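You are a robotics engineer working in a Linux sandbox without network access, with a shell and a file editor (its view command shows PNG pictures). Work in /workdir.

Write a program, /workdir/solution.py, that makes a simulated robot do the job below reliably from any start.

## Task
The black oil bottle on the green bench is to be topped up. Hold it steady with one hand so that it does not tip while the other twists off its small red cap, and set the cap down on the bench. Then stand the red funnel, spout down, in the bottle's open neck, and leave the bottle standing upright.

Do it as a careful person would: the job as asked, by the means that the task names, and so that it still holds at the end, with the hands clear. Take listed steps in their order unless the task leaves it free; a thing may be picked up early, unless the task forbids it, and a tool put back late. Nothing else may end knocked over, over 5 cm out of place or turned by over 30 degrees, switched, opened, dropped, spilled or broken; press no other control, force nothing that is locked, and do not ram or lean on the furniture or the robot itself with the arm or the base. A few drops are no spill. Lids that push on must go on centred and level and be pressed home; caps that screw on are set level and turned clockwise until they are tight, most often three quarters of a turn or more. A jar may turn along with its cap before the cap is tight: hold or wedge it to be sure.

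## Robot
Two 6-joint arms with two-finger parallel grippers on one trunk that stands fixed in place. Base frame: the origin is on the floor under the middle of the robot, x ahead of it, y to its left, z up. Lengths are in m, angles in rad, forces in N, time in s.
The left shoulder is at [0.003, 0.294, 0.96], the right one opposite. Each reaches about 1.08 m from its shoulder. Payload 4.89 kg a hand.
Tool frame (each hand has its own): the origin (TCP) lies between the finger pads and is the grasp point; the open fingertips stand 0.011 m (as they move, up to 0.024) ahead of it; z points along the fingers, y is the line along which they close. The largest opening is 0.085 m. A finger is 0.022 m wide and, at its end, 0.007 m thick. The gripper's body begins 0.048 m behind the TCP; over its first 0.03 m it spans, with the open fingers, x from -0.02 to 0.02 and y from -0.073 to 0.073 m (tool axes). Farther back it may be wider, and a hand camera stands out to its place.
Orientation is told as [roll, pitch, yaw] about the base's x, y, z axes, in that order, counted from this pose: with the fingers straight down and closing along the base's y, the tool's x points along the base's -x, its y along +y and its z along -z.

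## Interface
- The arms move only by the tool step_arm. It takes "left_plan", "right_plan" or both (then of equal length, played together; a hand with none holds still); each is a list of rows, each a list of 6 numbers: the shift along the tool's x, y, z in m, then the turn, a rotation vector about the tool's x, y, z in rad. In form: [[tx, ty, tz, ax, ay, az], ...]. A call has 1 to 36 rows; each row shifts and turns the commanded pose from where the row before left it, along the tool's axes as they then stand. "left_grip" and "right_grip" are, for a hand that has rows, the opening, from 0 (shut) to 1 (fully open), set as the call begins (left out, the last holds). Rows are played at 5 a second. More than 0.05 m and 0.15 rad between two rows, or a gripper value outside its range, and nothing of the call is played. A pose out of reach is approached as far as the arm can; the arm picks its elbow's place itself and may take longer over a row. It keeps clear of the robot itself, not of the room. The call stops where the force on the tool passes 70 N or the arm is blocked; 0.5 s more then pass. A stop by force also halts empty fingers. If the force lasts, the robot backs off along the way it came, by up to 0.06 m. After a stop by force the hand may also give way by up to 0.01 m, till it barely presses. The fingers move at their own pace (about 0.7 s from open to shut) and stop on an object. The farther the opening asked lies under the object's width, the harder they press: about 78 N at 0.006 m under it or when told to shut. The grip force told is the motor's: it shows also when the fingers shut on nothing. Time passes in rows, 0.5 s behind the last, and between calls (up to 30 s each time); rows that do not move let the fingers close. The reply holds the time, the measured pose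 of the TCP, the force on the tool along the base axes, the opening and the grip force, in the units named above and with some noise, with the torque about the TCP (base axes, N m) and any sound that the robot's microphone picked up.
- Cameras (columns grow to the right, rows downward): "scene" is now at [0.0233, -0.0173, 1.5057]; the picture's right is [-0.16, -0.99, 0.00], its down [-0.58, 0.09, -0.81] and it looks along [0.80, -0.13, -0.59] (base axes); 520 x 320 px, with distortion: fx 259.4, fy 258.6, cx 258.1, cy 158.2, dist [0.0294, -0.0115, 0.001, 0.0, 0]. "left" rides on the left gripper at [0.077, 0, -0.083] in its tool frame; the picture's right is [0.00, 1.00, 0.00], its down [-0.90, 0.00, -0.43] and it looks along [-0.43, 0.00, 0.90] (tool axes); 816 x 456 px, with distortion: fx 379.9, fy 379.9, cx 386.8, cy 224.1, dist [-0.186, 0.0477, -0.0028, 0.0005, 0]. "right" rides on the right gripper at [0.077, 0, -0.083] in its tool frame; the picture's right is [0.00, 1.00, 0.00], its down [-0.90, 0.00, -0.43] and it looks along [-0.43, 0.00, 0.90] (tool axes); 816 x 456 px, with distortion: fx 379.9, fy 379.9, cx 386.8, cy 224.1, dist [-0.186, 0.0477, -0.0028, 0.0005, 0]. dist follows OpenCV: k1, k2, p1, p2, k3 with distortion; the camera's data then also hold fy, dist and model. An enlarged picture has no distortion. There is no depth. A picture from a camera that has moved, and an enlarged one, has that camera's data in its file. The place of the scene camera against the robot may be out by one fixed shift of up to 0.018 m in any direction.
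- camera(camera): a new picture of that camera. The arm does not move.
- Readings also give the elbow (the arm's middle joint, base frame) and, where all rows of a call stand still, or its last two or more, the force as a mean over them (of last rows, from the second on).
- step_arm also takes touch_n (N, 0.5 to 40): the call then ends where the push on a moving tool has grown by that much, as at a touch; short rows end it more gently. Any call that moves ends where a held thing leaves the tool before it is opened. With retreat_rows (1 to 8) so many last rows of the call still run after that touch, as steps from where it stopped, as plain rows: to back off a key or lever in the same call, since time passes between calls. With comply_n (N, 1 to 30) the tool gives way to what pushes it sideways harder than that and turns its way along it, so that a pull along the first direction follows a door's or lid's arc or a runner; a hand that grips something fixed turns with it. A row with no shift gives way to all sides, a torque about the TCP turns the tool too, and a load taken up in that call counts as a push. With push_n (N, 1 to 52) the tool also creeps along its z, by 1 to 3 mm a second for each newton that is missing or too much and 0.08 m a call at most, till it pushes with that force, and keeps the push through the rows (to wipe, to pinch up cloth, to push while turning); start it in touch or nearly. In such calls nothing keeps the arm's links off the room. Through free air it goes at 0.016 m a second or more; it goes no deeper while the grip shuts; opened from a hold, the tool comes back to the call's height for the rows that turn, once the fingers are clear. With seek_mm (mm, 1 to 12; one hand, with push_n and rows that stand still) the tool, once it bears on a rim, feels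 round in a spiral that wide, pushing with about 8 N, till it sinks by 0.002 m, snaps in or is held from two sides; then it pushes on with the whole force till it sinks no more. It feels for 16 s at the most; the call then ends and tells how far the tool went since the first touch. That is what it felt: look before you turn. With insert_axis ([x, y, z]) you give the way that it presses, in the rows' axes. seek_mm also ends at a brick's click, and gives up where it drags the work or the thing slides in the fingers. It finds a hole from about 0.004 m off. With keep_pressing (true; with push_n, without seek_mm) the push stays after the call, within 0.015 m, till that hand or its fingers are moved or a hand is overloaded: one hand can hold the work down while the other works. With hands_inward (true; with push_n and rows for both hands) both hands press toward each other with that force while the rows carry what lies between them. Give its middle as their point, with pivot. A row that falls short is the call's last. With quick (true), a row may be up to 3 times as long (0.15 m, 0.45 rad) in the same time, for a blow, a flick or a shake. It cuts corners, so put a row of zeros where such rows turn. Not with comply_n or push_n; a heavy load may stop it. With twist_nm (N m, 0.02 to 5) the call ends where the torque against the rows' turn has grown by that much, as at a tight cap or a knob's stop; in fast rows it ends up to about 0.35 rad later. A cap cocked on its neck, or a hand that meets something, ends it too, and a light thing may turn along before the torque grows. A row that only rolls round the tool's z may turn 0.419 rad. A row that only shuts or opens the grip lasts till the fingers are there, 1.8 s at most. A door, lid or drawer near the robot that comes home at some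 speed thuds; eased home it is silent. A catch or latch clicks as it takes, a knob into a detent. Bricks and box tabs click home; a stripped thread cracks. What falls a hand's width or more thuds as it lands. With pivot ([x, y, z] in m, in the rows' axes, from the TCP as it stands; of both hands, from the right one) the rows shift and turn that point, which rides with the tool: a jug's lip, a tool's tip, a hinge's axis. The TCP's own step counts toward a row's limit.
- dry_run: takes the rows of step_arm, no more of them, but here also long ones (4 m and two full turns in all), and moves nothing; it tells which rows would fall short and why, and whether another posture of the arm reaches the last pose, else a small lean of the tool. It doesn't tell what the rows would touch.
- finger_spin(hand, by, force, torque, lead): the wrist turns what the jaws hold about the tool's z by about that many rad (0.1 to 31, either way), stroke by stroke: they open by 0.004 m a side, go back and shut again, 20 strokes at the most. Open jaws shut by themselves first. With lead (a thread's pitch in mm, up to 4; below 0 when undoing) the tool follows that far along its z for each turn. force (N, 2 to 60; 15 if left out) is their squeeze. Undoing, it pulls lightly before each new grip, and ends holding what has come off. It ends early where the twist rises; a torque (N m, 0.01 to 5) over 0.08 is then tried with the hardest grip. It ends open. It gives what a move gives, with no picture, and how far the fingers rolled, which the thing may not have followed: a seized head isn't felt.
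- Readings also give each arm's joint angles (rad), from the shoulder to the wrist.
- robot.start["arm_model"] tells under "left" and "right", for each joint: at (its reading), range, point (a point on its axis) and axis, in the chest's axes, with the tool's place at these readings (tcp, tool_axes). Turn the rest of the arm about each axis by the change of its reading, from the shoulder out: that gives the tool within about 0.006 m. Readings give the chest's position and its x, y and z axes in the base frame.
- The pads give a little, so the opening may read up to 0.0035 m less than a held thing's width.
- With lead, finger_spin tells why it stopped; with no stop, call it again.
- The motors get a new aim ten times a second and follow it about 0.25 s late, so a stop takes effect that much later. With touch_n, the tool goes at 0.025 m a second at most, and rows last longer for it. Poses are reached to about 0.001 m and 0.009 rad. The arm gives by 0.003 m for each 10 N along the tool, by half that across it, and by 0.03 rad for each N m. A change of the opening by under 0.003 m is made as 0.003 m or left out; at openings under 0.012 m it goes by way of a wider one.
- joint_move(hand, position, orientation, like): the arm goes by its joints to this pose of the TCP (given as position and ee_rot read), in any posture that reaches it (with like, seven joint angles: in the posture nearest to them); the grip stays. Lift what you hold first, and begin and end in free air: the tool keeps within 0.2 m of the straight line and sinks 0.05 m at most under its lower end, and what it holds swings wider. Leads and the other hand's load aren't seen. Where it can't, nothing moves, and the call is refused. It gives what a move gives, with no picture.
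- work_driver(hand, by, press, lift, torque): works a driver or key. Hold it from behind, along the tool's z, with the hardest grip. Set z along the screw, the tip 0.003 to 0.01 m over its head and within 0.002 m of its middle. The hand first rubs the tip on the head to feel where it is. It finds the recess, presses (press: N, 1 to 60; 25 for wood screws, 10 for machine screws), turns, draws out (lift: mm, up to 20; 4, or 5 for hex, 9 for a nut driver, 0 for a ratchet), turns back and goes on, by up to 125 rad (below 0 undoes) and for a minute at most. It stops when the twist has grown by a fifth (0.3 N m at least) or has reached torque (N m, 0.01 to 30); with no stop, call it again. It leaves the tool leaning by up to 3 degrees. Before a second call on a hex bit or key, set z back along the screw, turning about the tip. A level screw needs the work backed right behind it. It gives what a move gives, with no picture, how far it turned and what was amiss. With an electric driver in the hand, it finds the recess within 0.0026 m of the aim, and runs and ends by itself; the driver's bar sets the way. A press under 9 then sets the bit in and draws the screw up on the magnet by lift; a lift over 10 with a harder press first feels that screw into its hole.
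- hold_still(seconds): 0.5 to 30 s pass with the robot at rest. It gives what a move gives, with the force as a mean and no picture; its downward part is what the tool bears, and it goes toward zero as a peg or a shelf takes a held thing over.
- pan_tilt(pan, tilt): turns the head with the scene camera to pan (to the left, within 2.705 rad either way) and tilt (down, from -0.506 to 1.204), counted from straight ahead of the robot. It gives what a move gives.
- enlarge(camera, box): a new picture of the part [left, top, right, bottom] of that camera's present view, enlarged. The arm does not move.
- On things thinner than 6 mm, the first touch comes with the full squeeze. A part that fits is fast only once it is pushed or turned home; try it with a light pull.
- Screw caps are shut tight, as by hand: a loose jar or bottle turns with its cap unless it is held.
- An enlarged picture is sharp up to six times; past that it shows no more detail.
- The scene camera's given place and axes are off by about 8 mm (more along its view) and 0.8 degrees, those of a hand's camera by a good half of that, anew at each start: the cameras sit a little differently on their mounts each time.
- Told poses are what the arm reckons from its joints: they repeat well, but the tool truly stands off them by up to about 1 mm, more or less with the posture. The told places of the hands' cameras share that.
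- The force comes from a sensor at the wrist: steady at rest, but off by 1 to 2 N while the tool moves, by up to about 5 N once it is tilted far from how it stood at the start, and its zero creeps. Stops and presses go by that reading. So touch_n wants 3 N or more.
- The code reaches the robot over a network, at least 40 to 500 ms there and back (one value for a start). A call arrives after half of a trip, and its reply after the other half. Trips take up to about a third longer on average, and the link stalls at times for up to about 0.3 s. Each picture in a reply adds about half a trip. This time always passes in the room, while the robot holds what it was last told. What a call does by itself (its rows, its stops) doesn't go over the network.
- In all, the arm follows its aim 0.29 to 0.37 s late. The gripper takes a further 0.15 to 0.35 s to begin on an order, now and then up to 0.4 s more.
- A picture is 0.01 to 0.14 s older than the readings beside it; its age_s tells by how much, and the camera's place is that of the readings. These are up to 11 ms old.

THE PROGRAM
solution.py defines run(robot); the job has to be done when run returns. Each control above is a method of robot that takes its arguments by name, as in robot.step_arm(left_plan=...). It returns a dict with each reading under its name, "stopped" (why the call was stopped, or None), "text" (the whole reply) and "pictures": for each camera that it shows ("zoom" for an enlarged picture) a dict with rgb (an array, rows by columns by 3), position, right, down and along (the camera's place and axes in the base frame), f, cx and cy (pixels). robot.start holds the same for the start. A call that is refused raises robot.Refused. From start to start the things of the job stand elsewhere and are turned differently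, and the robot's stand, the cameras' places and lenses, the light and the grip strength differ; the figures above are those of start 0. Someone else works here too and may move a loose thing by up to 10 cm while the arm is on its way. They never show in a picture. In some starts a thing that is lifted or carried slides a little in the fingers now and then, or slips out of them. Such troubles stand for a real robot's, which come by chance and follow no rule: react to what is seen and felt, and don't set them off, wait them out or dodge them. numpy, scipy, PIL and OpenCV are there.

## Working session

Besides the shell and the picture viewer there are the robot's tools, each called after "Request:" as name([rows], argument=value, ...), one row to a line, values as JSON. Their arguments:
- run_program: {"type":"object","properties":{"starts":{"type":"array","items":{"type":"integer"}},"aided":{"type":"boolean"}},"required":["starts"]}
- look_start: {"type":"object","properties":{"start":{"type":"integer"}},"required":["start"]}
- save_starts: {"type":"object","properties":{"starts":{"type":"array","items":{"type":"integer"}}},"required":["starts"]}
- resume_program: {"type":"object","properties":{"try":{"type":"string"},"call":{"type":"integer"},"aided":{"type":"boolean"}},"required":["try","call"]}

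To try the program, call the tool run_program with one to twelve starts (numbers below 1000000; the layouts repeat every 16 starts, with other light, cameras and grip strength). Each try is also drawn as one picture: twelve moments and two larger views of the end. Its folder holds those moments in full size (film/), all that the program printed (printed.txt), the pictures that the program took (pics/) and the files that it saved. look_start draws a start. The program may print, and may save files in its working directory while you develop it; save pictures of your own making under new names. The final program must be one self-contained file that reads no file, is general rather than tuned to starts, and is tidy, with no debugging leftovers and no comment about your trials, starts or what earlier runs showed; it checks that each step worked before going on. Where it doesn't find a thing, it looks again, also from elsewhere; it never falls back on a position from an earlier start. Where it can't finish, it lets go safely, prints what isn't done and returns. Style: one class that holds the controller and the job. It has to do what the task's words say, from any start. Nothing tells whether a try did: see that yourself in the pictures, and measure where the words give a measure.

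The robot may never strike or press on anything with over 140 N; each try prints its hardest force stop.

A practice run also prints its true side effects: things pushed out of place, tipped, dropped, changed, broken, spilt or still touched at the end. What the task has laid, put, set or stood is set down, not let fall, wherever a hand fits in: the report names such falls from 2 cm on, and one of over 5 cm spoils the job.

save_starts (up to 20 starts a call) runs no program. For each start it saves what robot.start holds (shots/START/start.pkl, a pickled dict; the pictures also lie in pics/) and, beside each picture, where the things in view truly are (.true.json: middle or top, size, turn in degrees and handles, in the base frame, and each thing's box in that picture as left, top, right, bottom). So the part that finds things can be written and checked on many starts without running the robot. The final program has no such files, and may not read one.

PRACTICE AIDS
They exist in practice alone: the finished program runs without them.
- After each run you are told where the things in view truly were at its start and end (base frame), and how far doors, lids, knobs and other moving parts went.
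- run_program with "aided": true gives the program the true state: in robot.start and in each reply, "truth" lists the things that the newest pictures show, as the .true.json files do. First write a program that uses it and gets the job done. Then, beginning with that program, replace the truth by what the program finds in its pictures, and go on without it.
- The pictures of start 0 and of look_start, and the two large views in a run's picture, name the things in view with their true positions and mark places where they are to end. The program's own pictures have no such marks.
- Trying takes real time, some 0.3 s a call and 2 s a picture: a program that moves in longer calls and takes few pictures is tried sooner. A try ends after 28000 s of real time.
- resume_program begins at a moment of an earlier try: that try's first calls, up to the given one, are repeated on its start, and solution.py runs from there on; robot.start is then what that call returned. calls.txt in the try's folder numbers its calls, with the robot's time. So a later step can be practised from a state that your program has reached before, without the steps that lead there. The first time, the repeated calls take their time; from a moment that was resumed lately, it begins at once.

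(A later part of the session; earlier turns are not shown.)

View /workdir/runs/049_start167/film.png

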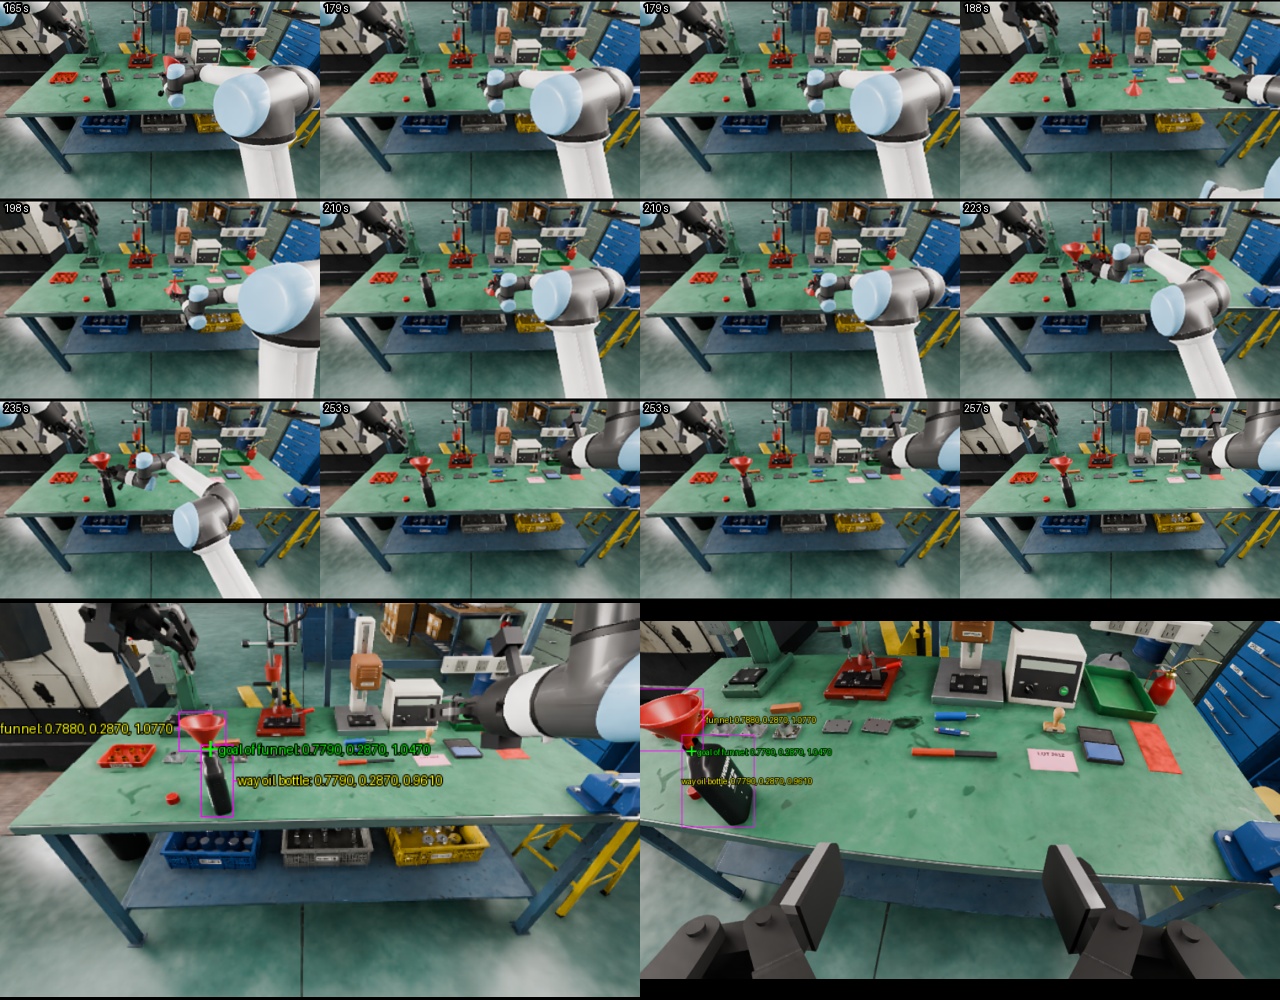

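```bash
cd /workdir && cut -c1-170 runs/049_start167/log.txt | grep -v " grip [2-8]" | head -50; cat dev/summ.py
```

```text
  0  188.1  seat_funnel
  0  188.1   survey
  2  190.6    travel -> True right [ 0.488 -0.246  1.294] hd 6 dip 27 q [ 0.08 -0.24  0.    1.5  -0.79 -1.56 -0.  ]
  4  190.6    find_bottle -> [0.779 0.287 0.85 ] c=0.70/0.71
  4  190.6    find_funnel -> [ 0.887 -0.137  0.85 ] c=0.86/0.92
  4  190.6   set_posture right -1
  4  190.6   plan_spout_grip -> right [-0.008 -0.001  0.09 ] hd 7 dip 6
  4  190.6   close_in right [-0.008 -0.001  0.09 ] hd 7 dip 6 .. [ 0.887 -0.137  0.85 ] hd 0 dip -90
  6  198.4    travel -> True right [ 0.751 -0.155  0.953] hd 7 dip 6 q [ 0.21  0.5   0.    1.78  0.61 -1.65  0.  ]
  7  198.4    track_funnel -> [ 0.885 -0.136  0.85 ] c=0.82/0.90
  9  200.4    track_funnel -> [ 0.885 -0.136  0.85 ] c=0.88/0.94
 11  202.6    track_funnel -> [ 0.886 -0.135  0.85 ] c=0.86/0.99
 12  204.3   close_in -> True
 14  208.1    . step_arm right grip 0 [ 0.879 -0.137  0.94 ] gap 0.0181 64.6 F [-0.9, -0.8, -2.4]  
 14  208.1   grasp -> True
 14  208.1   watch_neck [0.778 0.279 1.087] hd 69 dip -6
 17  210.4   watch_neck -> ..
 17  210.4   turn_over [0.778 0.279 1.087] hd 69 dip -6
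 17  210.4    plan_put_down -> [ 0.879 -0.063  0.94 ] hd 8 dip 6
 20  219.0    travel -> True right [ 0.879 -0.063  1.02 ] hd 8 dip 6 q [ 0.31  0.75  0.    1.15  0.23 -1.74 -2.54]
 20  219.0   turn_over -> True
 20  219.0   insert_funnel [0.778 0.279 1.087] hd 69 dip -6 ..
 22  222.6    travel -> True right [0.778 0.199 1.127] hd 69 dip -6 q [ 0.38  0.88  0.    0.77  0.22 -0.76 -2.98]
 23  222.6     track_bottle -> [0.779 0.287 0.85 ] c=0.63/0.64
 23  222.6    track_insertion -> True tip [36.439 -0.     1.344] [0.785 0.205 1.214] c=0.00/0.00
 25  225.1    travel -> True right [0.779 0.281 1.128] hd 69 dip -6 q [ 0.48  1.08  0.    0.39  0.05 -0.85 -2.98]
 26  225.1     track_bottle -> [0.779 0.287 0.85 ] c=0.64/0.65
 26  225.1    track_insertion -> True tip [37.554 -0.     0.625] [0.785 0.284 1.216] c=0.00/0.00
 28  229.6      . step_arm right  [0.78  0.281 1.087] gap 0.0181 64.7 F [-1.5, 1.0, -3.6]  
 29  229.6      track_bottle -> [0.779 0.287 0.85 ] c=0.65/0.66
 29  229.6     track_insertion -> True tip [38.07   0.    -0.206] [0.786 0.283 1.174] c=0.00/0.00
 37  243.0    lower_spout -> True
 37  243.0   insert_funnel -> True
 38  245.2   survey
 40  253.2    travel -> True right [ 0.488 -0.246  1.294] hd 6 dip 27 q [ 0.08 -0.24  0.    1.5  -0.78 -1.56 -0.01]
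 42  255.6    travel -> True left [0.552 0.24  1.351] hd -6 dip 68 q [ 0.09 -0.08  0.    1.24  1.53  1.57 -0.01]
 44  255.6    find_bottle -> [0.779 0.287 0.85 ] c=0.67/0.68
 44  255.6    find_funnel -> [0.786 0.28  1.139] c=0.76/0.92
 44  255.6  END 
import sys,re,glob
for d in sorted(glob.glob(f'runs/{sys.argv[1]}_*'),key=lambda d:int(d.split('start')[1])):
    L=open(d+'/log.txt').read().splitlines(); T='\n'.join(L)
    def cs(name): 
        v=[float(x) for x in re.findall(name+r' -> \[.*?c=([\d.]+)',T)]; return f"{min(v):.2f}" if v else '-'
    ev=[]
    for l in L:
        n=l.split()[0]
        if 'close_in -> False' in l: ev.append(f'moved@{n}')
        if 'left the tool' in l: ev.append(f'DROP@{n}')
        if 'insert_funnel -> False' in l: ev.append(f'noinsert@{n}')
        if 'spout_is_in_neck -> False' in l: ev.append(f'miss@{n}')
        if 'RAISED' in l: ev.append(f'RAISED@{n}')
        if 'out of reach' in l: ev.append(f'reach@{n}')
        if 'refuses' in l: ev.append(f'dry@{n}')
        if re.search(r'(find|track)_\w+ -> (None|False)',l): ev.append(l.split()[2]+f'None@{n}')
        if 'carry_bottle -> False' in l: ev.append(f'carryF@{n}')
        if 'grasp -> False' in l: ev.append(f'graspF@{n}')
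        if 'finger_spin' in l and 'come off' not in l: ev.append(f'spin@{n}')
        if re.search(r'travel -> False',l): ev.append(f'travelF@{n}')
    cap=re.findall(r'track_cap -> (\[.*?\]) ([\d.]+)',T); drop=re.findall(r'SHORT left by \[.*?([\d.]+) *\] rot',T)
    fin=re.findall(r'find_funnel -> \[.*?\] c=[\d.]+/([\d.]+)',T)
    print(d.split('_')[1],'b',cs('find_bottle'),cs('track_bottle'),'f',cs('track_funnel'),'seat',fin[-1] if fin else '-','cap',cap[-1][1] if cap else '-',drop[-1:],'carry',T.count('carry_bottle ->'),' '.join(ev))
```

```bash
cd /workdir && sed -i "s/'spout_is_in_neck -> False'/'lower_spout -> False'/" dev/summ.py && cat dev/main.py dev/wrap.py > solution.py && md5sum dev/main.py
```

```text
8d2c1e205c60d58e4ee438bdb3278855  dev/main.py
```

Request:
run_program(starts=[170,171,172,173,174,175,176,177,178,180,181,182])

```text
start 170: the program ran to its end; ended at 215 s after 111 calls; force stops 0; side effects: none; picture: runs/050_start170/film.png
truly, at the start (base frame, m): way oil bottle middle [0.789, 0.069, 0.961], turned 106.0 degrees; funnel middle [0.964, -0.041, 0.912], turned 67.0 degrees
truly, at the end (base frame, m): way oil bottle middle [0.779, 0.09, 0.961], turned 69.0 degrees; funnel middle [0.788, 0.095, 1.078], turned 28.0 degrees
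truly, parts that move: tapping fixture toggle clamp turns from 0 (shut) to 85 (open) degrees: 85 at the start, 85 to 85 on the way, 85 at the end; tapping fixture clamp arm turns from 0 (shut) to 85 (open) degrees: 85 at the start, 85 to 85 on the way, 85 at the end; tapping slide slides from 0 (shut) to 63 (open) mm: 0 at the start, 0 to 0 on the way, 0 at the end; tapping crank turns from 0 (shut) to 360 (open) degrees: 0 at the start, 0 to 0 on the way, 0 at the end; marker head slides from 0 (shut) to 95 (open) mm: 0 at the start, 0 to 0 on the way, 0 at the end
Done: the cap is on the bench and the funnel stands in the upright bottle.

start 171: the program ran to its end; ended at 162 s after 101 calls; force stops 0; side effects: none; picture: runs/050_start171/film.png
truly, at the start (base frame, m): way oil bottle middle [0.806, 0.085, 0.961], turned 4.0 degrees; funnel middle [0.794, -0.25, 0.912], turned 97.0 degrees
truly, at the end (base frame, m): way oil bottle middle [0.798, 0.124, 0.961], turned 2.0 degrees; funnel middle [0.806, 0.119, 1.077], turned -34.0 degrees
Done: the cap is on the bench and the funnel stands in the upright bottle.

start 172: the program ran to its end; ended at 168 s after 111 calls; force stops 0; side effects: none; picture: runs/050_start172/film.png
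truly, at the start (base frame, m): way oil bottle middle [0.868, 0.068, 0.961], turned 170.0 degrees; funnel middle [0.822, -0.076, 0.912], turned -52.0 degrees
truly, at the end (base frame, m): way oil bottle middle [0.787, 0.108, 0.961], turned -164.0 degrees; funnel middle [0.779, 0.113, 1.078], turned 152.0 degrees
truly, parts that move: tapping fixture clamp arm turns from 0 (shut) to 85 (open) degrees: 85 at the start, 85 to 85 on the way, 85 at the end; tapping fixture toggle clamp turns from 0 (shut) to 85 (open) degrees: 85 at the start, 85 to 85 on the way, 85 at the end; tapping slide slides from 0 (shut) to 63 (open) mm: 0 at the start, 0 to 0 on the way, 0 at the end
Done: the cap is on the bench and the funnel stands in the upright bottle.

start 173: the program ran to its end; ended at 191 s after 94 calls; force stops 0; side effects: none; picture: runs/050_start173/film.png
truly, at the start (base frame, m): way oil bottle middle [0.829, 0.052, 0.961], turned -113.0 degrees; funnel middle [0.9, -0.222, 0.912], turned -97.0 degrees
truly, at the end (base frame, m): way oil bottle middle [0.779, 0.092, 0.961], turned -112.0 degrees; funnel middle [0.769, 0.094, 1.077], turned 172.0 degrees
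truly, parts that move: tapping fixture toggle clamp turns from 0 (shut) to 85 (open) degrees: 85 at the start, 85 to 85 on the way, 85 at the end; tapping fixture clamp arm turns from 0 (shut) to 85 (open) degrees: 85 at the start, 85 to 85 on the way, 85 at the end
Done: the cap is on the bench and the funnel stands in the upright bottle.

start 174: the program ran to its end; ended at 227 s after 110 calls; force stops 0; side effects: none; picture: runs/050_start174/film.png
truly, at the start (base frame, m): way oil bottle middle [0.785, 0.316, 0.961], turned 83.0 degrees; funnel middle [0.822, -0.121, 0.912], turned -12.0 degrees
truly, at the end (base frame, m): way oil bottle middle [0.811, 0.235, 0.961], turned -168.0 degrees; funnel middle [0.812, 0.245, 1.078], turned 85.0 degrees
Done: the cap is on the bench and the funnel stands in the upright bottle.

start 175: the program ran to its end; ended at 160 s after 94 calls; force stops 0; side effects: none; picture: runs/050_start175/film.png
truly, at the start (base frame, m): way oil bottle middle [0.769, 0.306, 0.961], turned -123.0 degrees; funnel middle [0.84, -0.296, 0.912], turned -76.0 degrees
truly, at the end (base frame, m): way oil bottle middle [0.767, 0.307, 0.961], turned -122.0 degrees; funnel middle [0.759, 0.313, 1.079], turned 145.0 degrees
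truly, parts that move: tapping fixture clamp arm turns from 0 (shut) to 85 (open) degrees: 85 at the start, 85 to 85 on the way, 85 at the end
Done: the cap is on the bench and the funnel stands in the upright bottle.

start 176: the program ran to its end; ended at 325 s after 193 calls; force stops 0; side effects: none; picture: runs/050_start176/film.png
truly, at the start (base frame, m): way oil bottle middle [0.859, 0.113, 0.961], turned -140.0 degrees; funnel middle [0.856, -0.252, 0.912], turned 109.0 degrees
truly, at the end (base frame, m): way oil bottle middle [0.799, 0.133, 0.961], turned -139.0 degrees; funnel middle [0.807, 0.131, 1.076], turned -20.0 degrees
truly, parts that move: marker power switch turns from 0 (shut) to 90 (open) degrees: 0 at the start, 0 to 0 on the way, 0 at the end; marker start button slides from 0 (shut) to 3 (open) mm: -0 at the start, -0 to -0 on the way, -0 at the end; marker head slides from 0 (shut) to 95 (open) mm: 0 at the start, 0 to 0 on the way, 0 at the end
Done: the cap is on the bench and the funnel stands in the upright bottle.

start 177: the program ran to its end; ended at 225 s after 154 calls; force stops 0; side effects: none; picture: runs/050_start177/film.png
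truly, at the start (base frame, m): way oil bottle middle [0.769, 0.174, 0.961], turned -153.0 degrees; funnel middle [0.84, -0.201, 0.912], turned -94.0 degrees; lid middle [0.769, 0.174, 1.065], turned -153.0 degrees
truly, at the end (base frame, m): way oil bottle middle [0.768, 0.173, 0.961], turned -154.0 degrees; funnel middle [0.76, 0.168, 1.077], turned -143.0 degrees
truly, parts that move: marker power switch turns from 0 (shut) to 90 (open) degrees: 0 at the start, 0 to 0 on the way, 0 at the end; marker head slides from 0 (shut) to 95 (open) mm: 0 at the start, 0 to 0 on the way, 0 at the end; tapping fixture toggle clamp turns from 0 (shut) to 85 (open) degrees: 85 at the start, 85 to 85 on the way, 85 at the end; tapping fixture clamp arm turns from 0 (shut) to 85 (open) degrees: 85 at the start, 85 to 85 on the way, 85 at the end; tapping slide slides from 0 (shut) to 63 (open) mm: 0 at the start, 0 to 0 on the way, 0 at the end; tapping crank turns from 0 (shut) to 360 (open) degrees: 0 at the start, 0 to 0 on the way, 0 at the end
Done: the cap is on the bench and the funnel stands in the upright bottle.

start 178: the program ran to its end; ended at 178 s after 111 calls; force stops 0; side effects: none; picture: runs/050_start178/film.png
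truly, at the start (base frame, m): way oil bottle middle [0.835, 0.134, 0.961], turned 179.0 degrees; funnel middle [0.769, -0.233, 0.912], turned 58.0 degrees; lid middle [0.835, 0.134, 1.065], turned 179.0 degrees
truly, at the end (base frame, m): way oil bottle middle [0.804, 0.156, 0.961], turned -168.0 degrees; funnel middle [0.813, 0.161, 1.078], turned 30.0 degrees
truly, parts that move: tapping slide slides from 0 (shut) to 63 (open) mm: 0 at the start, 0 to 0 on the way, 0 at the end; tapping crank turns from 0 (shut) to 360 (open) degrees: 0 at the start, 0 to 0 on the way, 0 at the end
Done: the cap is on the bench and the funnel stands in the upright bottle.

start 180: the program ran to its end; ended at 216 s after 149 calls; force stops 0; side effects: none; picture: runs/050_start180/film.png
truly, at the start (base frame, m): way oil bottle middle [0.808, 0.342, 0.961], turned -85.0 degrees; funnel middle [0.739, -0.12, 0.912], turned -122.0 degrees; lid middle [0.808, 0.342, 1.065], turned -85.0 degrees
truly, at the end (base frame, m): way oil bottle middle [0.748, 0.302, 0.961], turned -111.0 degrees; funnel middle [0.738, 0.299, 1.077], turned -162.0 degrees
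Done: the cap is on the bench and the funnel stands in the upright bottle.

start 181: the program ran to its end; ended at 295 s after 161 calls; force stops 0; side effects: none; picture: runs/050_start181/film.png
truly, at the start (base frame, m): way oil bottle middle [0.857, 0.298, 0.961], turned 128.0 degrees; funnel middle [0.792, -0.041, 0.912], turned 98.0 degrees
truly, at the end (base frame, m): way oil bottle middle [0.774, 0.261, 0.961], turned -157.0 degrees; funnel middle [1.236, -0.119, 0.899], turned -58.0 degrees
Not done: stand the funnel in the neck (the funnel is out of reach).

start 182: the program ran to its end; ended at 175 s after 95 calls; force stops 0; side effects: none; picture: runs/050_start182/film.png
truly, at the start (base frame, m): way oil bottle middle [0.771, 0.233, 0.961], turned 15.0 degrees; funnel middle [0.831, -0.177, 0.912], turned -128.0 degrees; lid middle [0.771, 0.233, 1.065], turned 15.0 degrees
truly, at the end (base frame, m): way oil bottle middle [0.771, 0.233, 0.961], turned 15.0 degrees; funnel middle [0.763, 0.227, 1.077], turned -142.0 degrees
truly, parts that move: tapping fixture toggle clamp turns from 0 (shut) to 85 (open) degrees: 85 at the start, 85 to 85 on the way, 85 at the end; marker head slides from 0 (shut) to 95 (open) mm: 0 at the start, 0 to 0 on the way, 0 at the end
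Done: the cap is on the bench and the funnel stands in the upright bottle.
```

```bash
cd /workdir && python3 dev/summ.py 050; sed -n '/seat_funnel/,$p' runs/050_start181/log.txt | grep -v " grip [3-7]" | cut -c1-200
```

```text
start170 b 0.59 0.62 f 0.86 seat 0.96 cap 0.93 ['20.2'] carry 1 
start171 b 0.66 0.68 f 0.92 seat 0.97 cap 0.95 ['20.4'] carry 1 moved@56
start172 b 0.65 0.69 f 0.79 seat 0.97 cap 0.94 ['20.3'] carry 1 
start173 b 0.65 0.70 f 0.81 seat 0.97 cap 0.91 ['20.2'] carry 1 
start174 b 0.59 0.64 f 0.91 seat 0.93 cap 0.93 ['20.1'] carry 1 
start175 b 0.62 0.61 f 0.81 seat 0.94 cap 0.94 ['20.1'] carry 0 moved@50
start176 b 0.68 0.70 f 0.82 seat 0.95 cap 0.9 ['23.4'] carry 1 DROP@40 travelF@40 DROP@89 travelF@89 noinsert@116 DROP@144
start177 b 0.59 0.61 f 0.44 seat 0.95 cap 0.92 ['20.4'] carry 0 moved@52 noinsert@75 moved@96 moved@108
start178 b 0.64 0.69 f 0.84 seat 0.96 cap 0.91 ['20.7'] carry 1 
start180 b 0.63 0.68 f 0.82 seat 0.98 cap 0.93 ['20.1'] carry 1 noinsert@95
start181 b 0.55 0.60 f 0.85 seat 0.77 cap 0.94 ['20.5'] carry 2 noinsert@118 DROP@148 travelF@148 RAISED@161 reach@161 RAISED@161 reach@161
start182 b 0.66 0.65 f 0.71 seat 0.91 cap 0.95 ['20.3'] carry 0 moved@50
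 87  166.6  seat_funnel
 87  166.6   survey
 89  171.3    travel -> True right [ 0.488 -0.246  1.294] hd 6 dip 27 q [ 0.08 -0.24  0.    1.49 -0.8  -1.55 -0.01]
 91  177.1    travel -> True left [0.552 0.24  1.351] hd -6 dip 68 q [ 0.09 -0.08  0.    1.24  1.53  1.57 -0.01]
 93  177.1    find_bottle -> [0.775 0.261 0.85 ] c=0.64/0.67
 93  177.1    find_funnel -> [ 0.793 -0.051  0.85 ] c=0.90/0.93
 93  177.1   set_posture right -1
 93  177.1   plan_spout_grip -> right [-0.008 -0.002  0.09 ] hd 15 dip 6
 93  177.1   close_in right [-0.008 -0.002  0.09 ] hd 15 dip 6 .. [ 0.793 -0.051  0.85 ] hd 0 dip -90
 95  185.2    travel -> True right [ 0.66  -0.086  0.953] hd 15 dip 6 q [ 0.34  0.4   0.    1.94  0.68 -1.65  0.01]
 96  185.2    track_funnel -> [ 0.792 -0.051  0.85 ] c=0.85/0.96
 98  187.4    track_funnel -> [ 0.793 -0.051  0.85 ] c=0.94/0.98
100  189.5    track_funnel -> [ 0.793 -0.051  0.85 ] c=0.89/0.97
101  191.4   close_in -> True
103  195.2    . step_arm right grip 0 [ 0.786 -0.053  0.94 ] gap 0.0181 62.4 F [-2.3, 7.2, 4.1]  
103  195.2   grasp -> True
103  195.2   watch_neck [0.773 0.253 1.087] hd 74 dip -6
106  197.2   watch_neck -> ..
106  197.2   turn_over [0.773 0.253 1.087] hd 74 dip -6
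106  197.2    plan_put_down -> [ 0.786 -0.053  0.94 ] hd 15 dip 6
109  206.1    travel -> True right [ 0.786 -0.053  1.02 ] hd 15 dip 6 q [ 0.32  0.56  0.    1.49  0.37 -1.63 -2.57]
109  206.1   turn_over -> True
109  206.1   insert_funnel [0.773 0.253 1.087] hd 74 dip -6 ..
111  209.8    travel -> True right [0.773 0.173 1.127] hd 74 dip -6 q [ 0.33  0.86  0.    0.8   0.27 -0.6  -3.  ]
112  209.8     track_bottle -> [0.775 0.261 0.85 ] c=0.62/0.67
112  209.8    track_insertion -> True tip [30.46  0.   -1.07] [0.775 0.181 1.221] c=0.00/0.00
114  212.4    travel -> True right [0.774 0.258 1.128] hd 80 dip -8 q [ 0.42  1.1   0.    0.39  0.17 -0.61 -2.93]
115  212.4     track_bottle -> [0.775 0.261 0.85 ] c=0.60/0.67
115  212.4    track_insertion -> True tip [25.456  0.    -7.464] [0.775 0.262 1.226] c=0.00/0.00
117  214.8    travel -> True right [0.775 0.263 1.129] hd 86 dip -12 q [ 0.4   1.15  0.    0.33  0.32 -0.51 -2.77]
118  214.8     track_bottle -> [0.775 0.261 0.85 ] c=0.60/0.67
118  214.8    track_insertion -> True tip [ 21.792   0.    -10.837] [0.775 0.261 1.231] c=0.00/0.00
118  214.8   insert_funnel -> False
118  214.8   put_down right
118  214.8    plan_put_down -> [ 0.786 -0.053  0.94 ] hd 15 dip 6
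120  219.6    travel -> True right [ 0.786 -0.053  1.02 ] hd 15 dip 6 q [ 0.32  0.56  0.    1.49  0.37 -1.63 -2.36]
122  225.6    travel -> True right [ 0.786 -0.053  0.985] hd 15 dip 6 q [ 0.32  0.6   0.    1.52  0.44 -1.63  0.01]
123  228.3     . step_arm right  [ 0.786 -0.052  0.959] gap 0.0163 63.0 F [-1.6, 7.0, 5.2] stopped in row 9 (right hand): the force on the tool changed by as much as was asked 
123  228.3    follow -> SHORT right by [ 0.4  0.7 38.9] rot 0.00
124  229.8    . step_arm right grip 24 [ 0.786 -0.052  0.958] gap 0.0248 0.0 F [-2.1, 6.9, 4.6]  
125  231.8    . step_arm right grip 85 [ 0.786 -0.052  0.958] gap 0.0851 0.0 F [-2.2, 7.2, 4.5]  
126  234.1   put_down -> True
126  234.1   survey
128  237.5    travel -> True right [ 0.488 -0.246  1.294] hd 6 dip 27 q [ 0.08 -0.24  0.    1.5  -0.78 -1.55 -0.01]
130  239.5    travel -> True left [0.552 0.24  1.351] hd -6 dip 68 q [ 0.09 -0.09  0.    1.25  1.54  1.57 -0.  ]
132  239.5    find_bottle -> [0.775 0.261 0.85 ] c=0.64/0.67
132  239.5    find_funnel -> [ 0.784 -0.054  0.85 ] c=0.89/0.93
132  239.5   set_posture right -1
132  239.5   plan_spout_grip -> right [-0.008 -0.002  0.09 ] hd 15 dip 6
132  239.5   close_in right [-0.008 -0.002  0.09 ] hd 15 dip 6 .. [ 0.784 -0.054  0.85 ] hd 0 dip -90
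134  247.6    travel -> True right [ 0.651 -0.089  0.953] hd 15 dip 6 q [ 0.34  0.39  0.    1.97  0.68 -1.65  0.01]
135  247.6    track_funnel -> [ 0.783 -0.054  0.85 ] c=0.85/0.95
137  249.8    track_funnel -> [ 0.783 -0.054  0.85 ] c=0.94/0.98
139  252.1    track_funnel -> [ 0.784 -0.054  0.85 ] c=0.88/0.97
140  253.8   close_in -> True
142  257.6    . step_arm right grip 0 [ 0.776 -0.056  0.94 ] gap 0.0178 62.5 F [-2.4, 7.7, 3.9]  
142  257.6   grasp -> True
142  257.6   watch_neck [0.773 0.253 1.087] hd 74 dip -6
145  259.6   watch_neck -> ..
145  259.6   turn_over [0.773 0.253 1.087] hd 74 dip -6
145  259.6    plan_put_down -> [ 0.776 -0.056  0.94 ] hd 15 dip 6
148  267.4      . step_arm right  [ 0.775 -0.057  1.017] gap 0.0 49.7 F [-2.4, 6.9, 3.9] stopped in row 20 (right hand): the held thing left the tool 
148  267.4     follow -> SHORT right by [-1.2 -1.  -2.9] rot 0.46
148  267.4    travel -> False right [ 0.776 -0.056  1.02 ] hd 15 dip 6 q [ 0.32  0.54  0.    1.52  0.39 -1.63 -2.11]
148  267.4   turn_over -> False
148  267.4   put_down right
149  269.0    . step_arm right grip 8 [ 0.775 -0.057  1.017] gap 0.0081 0.0 F [-2.5, 6.9, 4.2]  
150  271.4    . step_arm right grip 85 [ 0.775 -0.057  1.017] gap 0.0851 0.1 F [-2.5, 7.3, 3.9]  
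150  271.4   put_down -> False
150  271.4   survey
152  276.9    travel -> True right [ 0.488 -0.246  1.294] hd 6 dip 27 q [ 0.09 -0.24  0.    1.5  -0.78 -1.56 -0.01]
154  279.0    travel -> True left [0.552 0.24  1.351] hd -6 dip 68 q [ 0.09 -0.09  0.    1.25  1.54  1.57 -0.01]
156  279.0    find_bottle -> [0.775 0.261 0.85 ] c=0.64/0.67
156  279.0    find_funnel -> [ 1.255 -0.09   0.903] c=0.66/0.77
156  279.0   set_posture right 1
158  289.0    travel -> True right [ 0.484 -0.225  1.476] hd 67 dip -29 q [-0.41 -0.43  0.    1.97  1.54 -0.5   0.01]
159  291.3    . joint_move right  [ 0.484 -0.225  1.244] gap 0.0851 0.0 F [0.3, 6.6, 4.0]  
161  295.2    travel -> True right [ 0.552 -0.24   1.351] hd 6 dip 68 q [ 0.09 -0.08  0.    1.24  1.53  1.56 -0.01]
161  295.2   swing_funnel
161  295.2    swing_funnel RAISED RuntimeError('the funnel is out of reach')
161  295.2   seat_funnel RAISED RuntimeError('the funnel is out of reach')
161  295.2  let_go
161  295.2  END 
```

View /workdir/runs/050_start181/film.png

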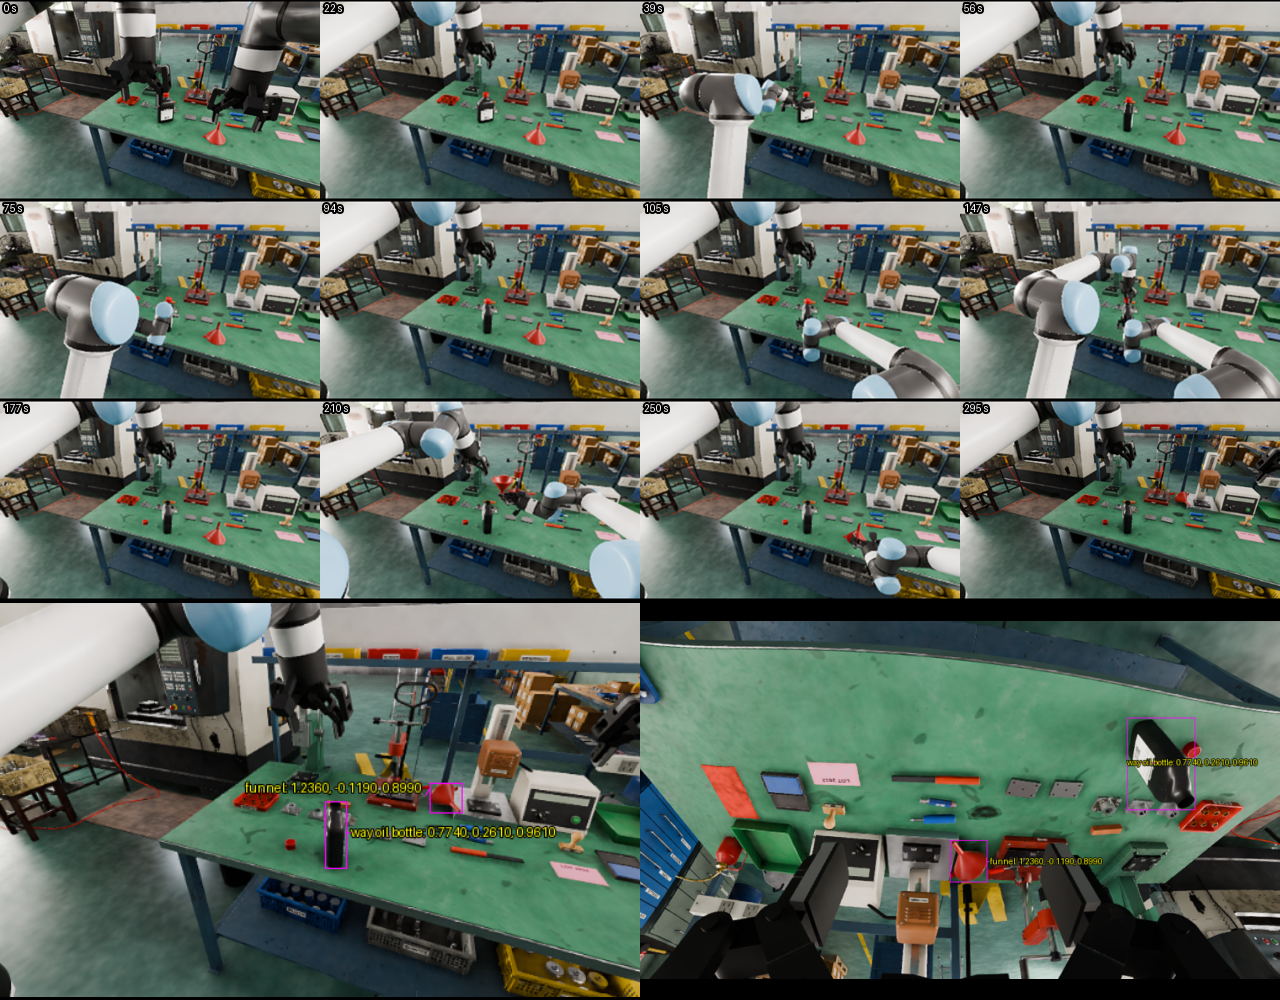

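```bash
cd /workdir && for s in 177 180 176; do echo "=== $s"; sed -n '/seat_funnel/,$p' runs/050_start$s/log.txt | grep -E "track_insertion|insert_funnel ->|track_bottle|step_arm right  |grip 0|find_funnel|track_funnel|lower_spout|close_in ->" | cut -c1-170; done
```

```text
=== 177
 47   83.4    find_funnel -> [ 0.84 -0.19  0.85] c=0.88/0.90
 50   90.2    track_funnel -> [ 0.84  -0.191  0.85 ] c=0.84/0.89
 52   91.6    track_funnel -> [ 0.903 -0.256  0.85 ] c=0.85/0.92
 52   91.6   close_in -> False
 56   94.4    find_funnel -> [ 0.906 -0.258  0.85 ] c=0.85/0.89
 59  101.0    track_funnel -> [ 0.907 -0.26   0.85 ] c=0.82/0.89
 61  102.4    track_funnel -> [ 0.906 -0.26   0.85 ] c=0.83/0.90
 63  103.8    track_funnel -> [ 0.908 -0.26   0.85 ] c=0.88/0.95
 64  104.8   close_in -> True
 66  107.6    . step_arm right grip 0 [ 0.9   -0.26   0.939] gap 0.0179 60.7 F [0.6, 0.3, 0.4]  
 75  119.9     track_bottle -> [0.769 0.174 0.85 ] c=0.61/0.62
 75  119.9    track_insertion -> True tip [ 15.871  -0.    -35.517] [0.775 0.142 1.194] c=0.00/0.00
 75  119.9   insert_funnel -> False
 80  131.3     . step_arm right  [ 0.88  -0.176  0.962] gap 0.016 60.8 F [0.3, 0.4, 1.8] stopped in row 8 (right hand): the force on the tool changed by as much as was as
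 89  140.0    find_funnel -> [ 0.985 -0.167  0.85 ] c=0.69/0.80
 92  147.1    track_funnel -> [ 0.984 -0.164  0.85 ] c=0.45/0.75
 94  148.5    track_funnel -> [ 0.982 -0.167  0.85 ] c=0.53/0.87
 96  149.9    track_funnel -> [ 0.994 -0.171  0.85 ] c=0.54/0.78
 96  149.9   close_in -> False
101  155.0    find_funnel -> [ 0.985 -0.167  0.85 ] c=0.69/0.80
104  162.3    track_funnel -> [ 0.983 -0.165  0.85 ] c=0.45/0.75
106  163.7    track_funnel -> [ 0.982 -0.167  0.85 ] c=0.54/0.87
108  165.1    track_funnel -> [ 0.995 -0.171  0.85 ] c=0.55/0.78
108  165.1   close_in -> False
113  170.2    find_funnel -> [ 0.985 -0.166  0.85 ] c=0.67/0.78
116  177.4    track_funnel -> [ 0.984 -0.164  0.85 ] c=0.44/0.74
118  178.8    track_funnel -> [ 0.982 -0.167  0.85 ] c=0.54/0.87
120  180.2    track_funnel -> [ 0.994 -0.171  0.85 ] c=0.54/0.78
121  181.5   close_in -> True
123  184.6    . step_arm right grip 0 [ 0.987 -0.174  0.948] gap 0.0192 60.7 F [0.3, -2.3, 12.3]  
132  196.6     track_bottle -> [0.769 0.174 0.85 ] c=0.62/0.63
132  196.6    track_insertion -> True tip [ 40.184   0.    -11.94 ] [0.765 0.084 1.21 ] c=0.00/0.00
135  198.3     track_bottle -> [0.769 0.174 0.85 ] c=0.63/0.64
135  198.3    track_insertion -> True tip [ 39.124   0.    -12.165] [0.769 0.172 1.214] c=0.00/0.00
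137  201.7      . step_arm right  [0.77  0.181 1.089] gap 0.0176 61.2 F [-0.6, 0.7, -0.7]  
138  201.7      track_bottle -> [0.769 0.174 0.85 ] c=0.61/0.65
138  201.7     track_insertion -> True tip [ 39.059   0.    -12.564] [0.769 0.174 1.174] c=0.00/0.00
146  211.9    lower_spout -> True
146  211.9   insert_funnel -> True
154  224.4    find_funnel -> [0.767 0.169 1.139] c=0.79/0.95
=== 180
 70  115.4    find_funnel -> [ 0.741 -0.116  0.85 ] c=0.88/0.92
 73  122.1    track_funnel -> [ 0.74  -0.114  0.85 ] c=0.82/0.92
 75  123.5    track_funnel -> [ 0.741 -0.114  0.85 ] c=0.91/0.97
 77  124.9    track_funnel -> [ 0.743 -0.113  0.85 ] c=0.97/0.97
 78  125.9   close_in -> True
 80  128.8    . step_arm right grip 0 [ 0.735 -0.115  0.94 ] gap 0.0177 56.9 F [-1.5, 5.2, -0.5]  
 89  140.8     track_bottle -> [0.748 0.301 0.85 ] c=0.76/0.77
 89  140.8    track_insertion -> True tip [28.904  0.    -0.302] [0.756 0.218 1.223] c=0.00/0.00
 92  142.4     track_bottle -> [0.748 0.301 0.85 ] c=0.76/0.77
 92  142.4    track_insertion -> True tip [24.145 -0.    -4.612] [0.748 0.301 1.229] c=0.00/0.00
 95  143.7     track_bottle -> [0.748 0.301 0.85 ] c=0.77/0.78
 95  143.7    track_insertion -> True tip [21.342  0.    -7.661] [0.768 0.31  1.228] c=0.00/0.00
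 95  143.7   insert_funnel -> False
100  155.2     . step_arm right  [ 0.755 -0.049  0.967] gap 0.0161 57.9 F [-0.8, 5.2, 0.1] stopped in row 7 (right hand): the force on the tool changed by as much as was 
109  164.4    find_funnel -> [ 0.76  -0.054  0.85 ] c=0.87/0.91
112  171.1    track_funnel -> [ 0.758 -0.053  0.85 ] c=0.83/0.92
114  172.5    track_funnel -> [ 0.759 -0.052  0.85 ] c=0.90/0.97
116  173.9    track_funnel -> [ 0.76  -0.051  0.85 ] c=0.97/0.97
117  174.9   close_in -> True
119  178.0    . step_arm right grip 0 [ 0.751 -0.053  0.94 ] gap 0.018 57.4 F [-1.2, 5.3, 0.4]  
128  190.1     track_bottle -> [0.748 0.301 0.85 ] c=0.76/0.77
128  190.1    track_insertion -> True tip [32.623 -0.     4.84 ] [0.756 0.219 1.221] c=0.00/0.00
131  191.6     track_bottle -> [0.748 0.301 0.85 ] c=0.76/0.77
131  191.6    track_insertion -> True tip [32.501 -0.     6.086] [0.754 0.298 1.22 ] c=0.00/0.00
133  195.4      . step_arm right  [0.745 0.292 1.087] gap 0.0177 57.5 F [0.9, 4.1, -2.4]  
134  195.4      track_bottle -> [0.748 0.301 0.85 ] c=0.77/0.78
134  195.4     track_insertion -> True tip [34.088 -0.     4.379] [0.754 0.297 1.178] c=0.00/0.00
142  205.7    lower_spout -> True
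142  205.7   insert_funnel -> True
149  216.0    find_funnel -> [0.75  0.29  1.135] c=0.87/0.98
=== 176
 73  134.1    find_funnel -> [ 0.857 -0.259  0.85 ] c=0.88/0.93
 76  142.2    track_funnel -> [ 0.859 -0.261  0.85 ] c=0.89/0.95
 78  144.2    track_funnel -> [ 0.859 -0.261  0.85 ] c=0.90/0.96
 80  146.2    track_funnel -> [ 0.86  -0.261  0.85 ] c=0.95/0.99
 81  147.8   close_in -> True
 83  151.2    . step_arm right grip 0 [ 0.851 -0.262  0.94 ] gap 0.0181 79.2 F [0.8, 1.3, 1.1]  
 89  159.6      . step_arm right  [ 0.85  -0.233  1.014] gap 0.0 60.8 F [0.8, 0.2, 0.8] stopped in row 15 (right hand): the held thing left the tool 
 97  169.2    find_funnel -> [ 0.926 -0.514  0.85 ] c=0.90/0.95
100  178.1    track_funnel -> [ 0.929 -0.516  0.85 ] c=0.92/0.98
102  180.1    track_funnel -> [ 0.929 -0.516  0.85 ] c=0.86/0.94
104  182.1    track_funnel -> [ 0.931 -0.518  0.85 ] c=0.88/0.97
105  183.6   close_in -> True
107  187.3    . step_arm right grip 0 [ 0.923 -0.515  0.94 ] gap 0.0181 79.7 F [1.3, 0.5, 0.2]  
116  202.0     track_bottle -> [0.798 0.133 0.85 ] c=0.72/0.72
116  202.0    track_insertion -> True tip [ 19.321   0.    -43.006] [0.799 0.058 1.216] c=0.00/0.00
116  202.0   insert_funnel -> False
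121  215.2     . step_arm right  [ 0.884 -0.237  0.965] gap 0.0137 73.8 F [2.1, 0.5, 1.5] stopped in row 8 (right hand): the force on the tool changed by as much as was a
130  227.3    find_funnel -> [ 0.881 -0.232  0.85 ] c=0.87/0.93
133  235.4    track_funnel -> [ 0.883 -0.234  0.85 ] c=0.82/0.92
135  238.2    track_funnel -> [ 0.883 -0.234  0.85 ] c=0.87/0.95
137  240.2    track_funnel -> [ 0.884 -0.234  0.85 ] c=0.83/0.99
138  241.7   close_in -> True
140  245.6    . step_arm right grip 0 [ 0.877 -0.235  0.94 ] gap 0.0181 80.2 F [0.4, 0.9, 1.0]  
144  250.1     . step_arm right  [ 0.877 -0.235  1.005] gap 0.0 50.7 F [0.8, 1.2, 0.6] stopped in row 5 (right hand): the held thing left the tool 
152  259.3    find_funnel -> [ 0.876 -0.248  0.85 ] c=0.88/0.93
155  267.1    track_funnel -> [ 0.877 -0.249  0.85 ] c=0.85/0.95
157  269.1    track_funnel -> [ 0.877 -0.249  0.85 ] c=0.87/0.95
159  271.1    track_funnel -> [ 0.878 -0.249  0.85 ] c=0.82/0.98
160  272.7   close_in -> True
162  276.3    . step_arm right grip 0 [ 0.871 -0.249  0.94 ] gap 0.0177 79.9 F [0.9, 1.0, 0.7]  
171  291.0     track_bottle -> [0.798 0.133 0.85 ] c=0.72/0.72
171  291.0    track_insertion -> True tip [29.371  0.    -3.802] [0.797 0.053 1.222] c=0.00/0.00
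174  293.4     track_bottle -> [0.798 0.133 0.85 ] c=0.73/0.74
174  293.4    track_insertion -> True tip [28.991  0.    -4.077] [0.817 0.144 1.222] c=0.00/0.00
176  297.8      . step_arm right  [0.802 0.135 1.088] gap 0.0167 79.3 F [-3.2, 1.0, 3.0]  
177  297.8      track_bottle -> [0.798 0.133 0.85 ] c=0.72/0.75
177  297.8     track_insertion -> True tip [28.96   0.    -4.044] [0.816 0.144 1.182] c=0.00/0.00
185  310.4    lower_spout -> True
185  310.4   insert_funnel -> True
193  323.9    find_funnel -> [0.804 0.127 1.138] c=0.82/0.95
```

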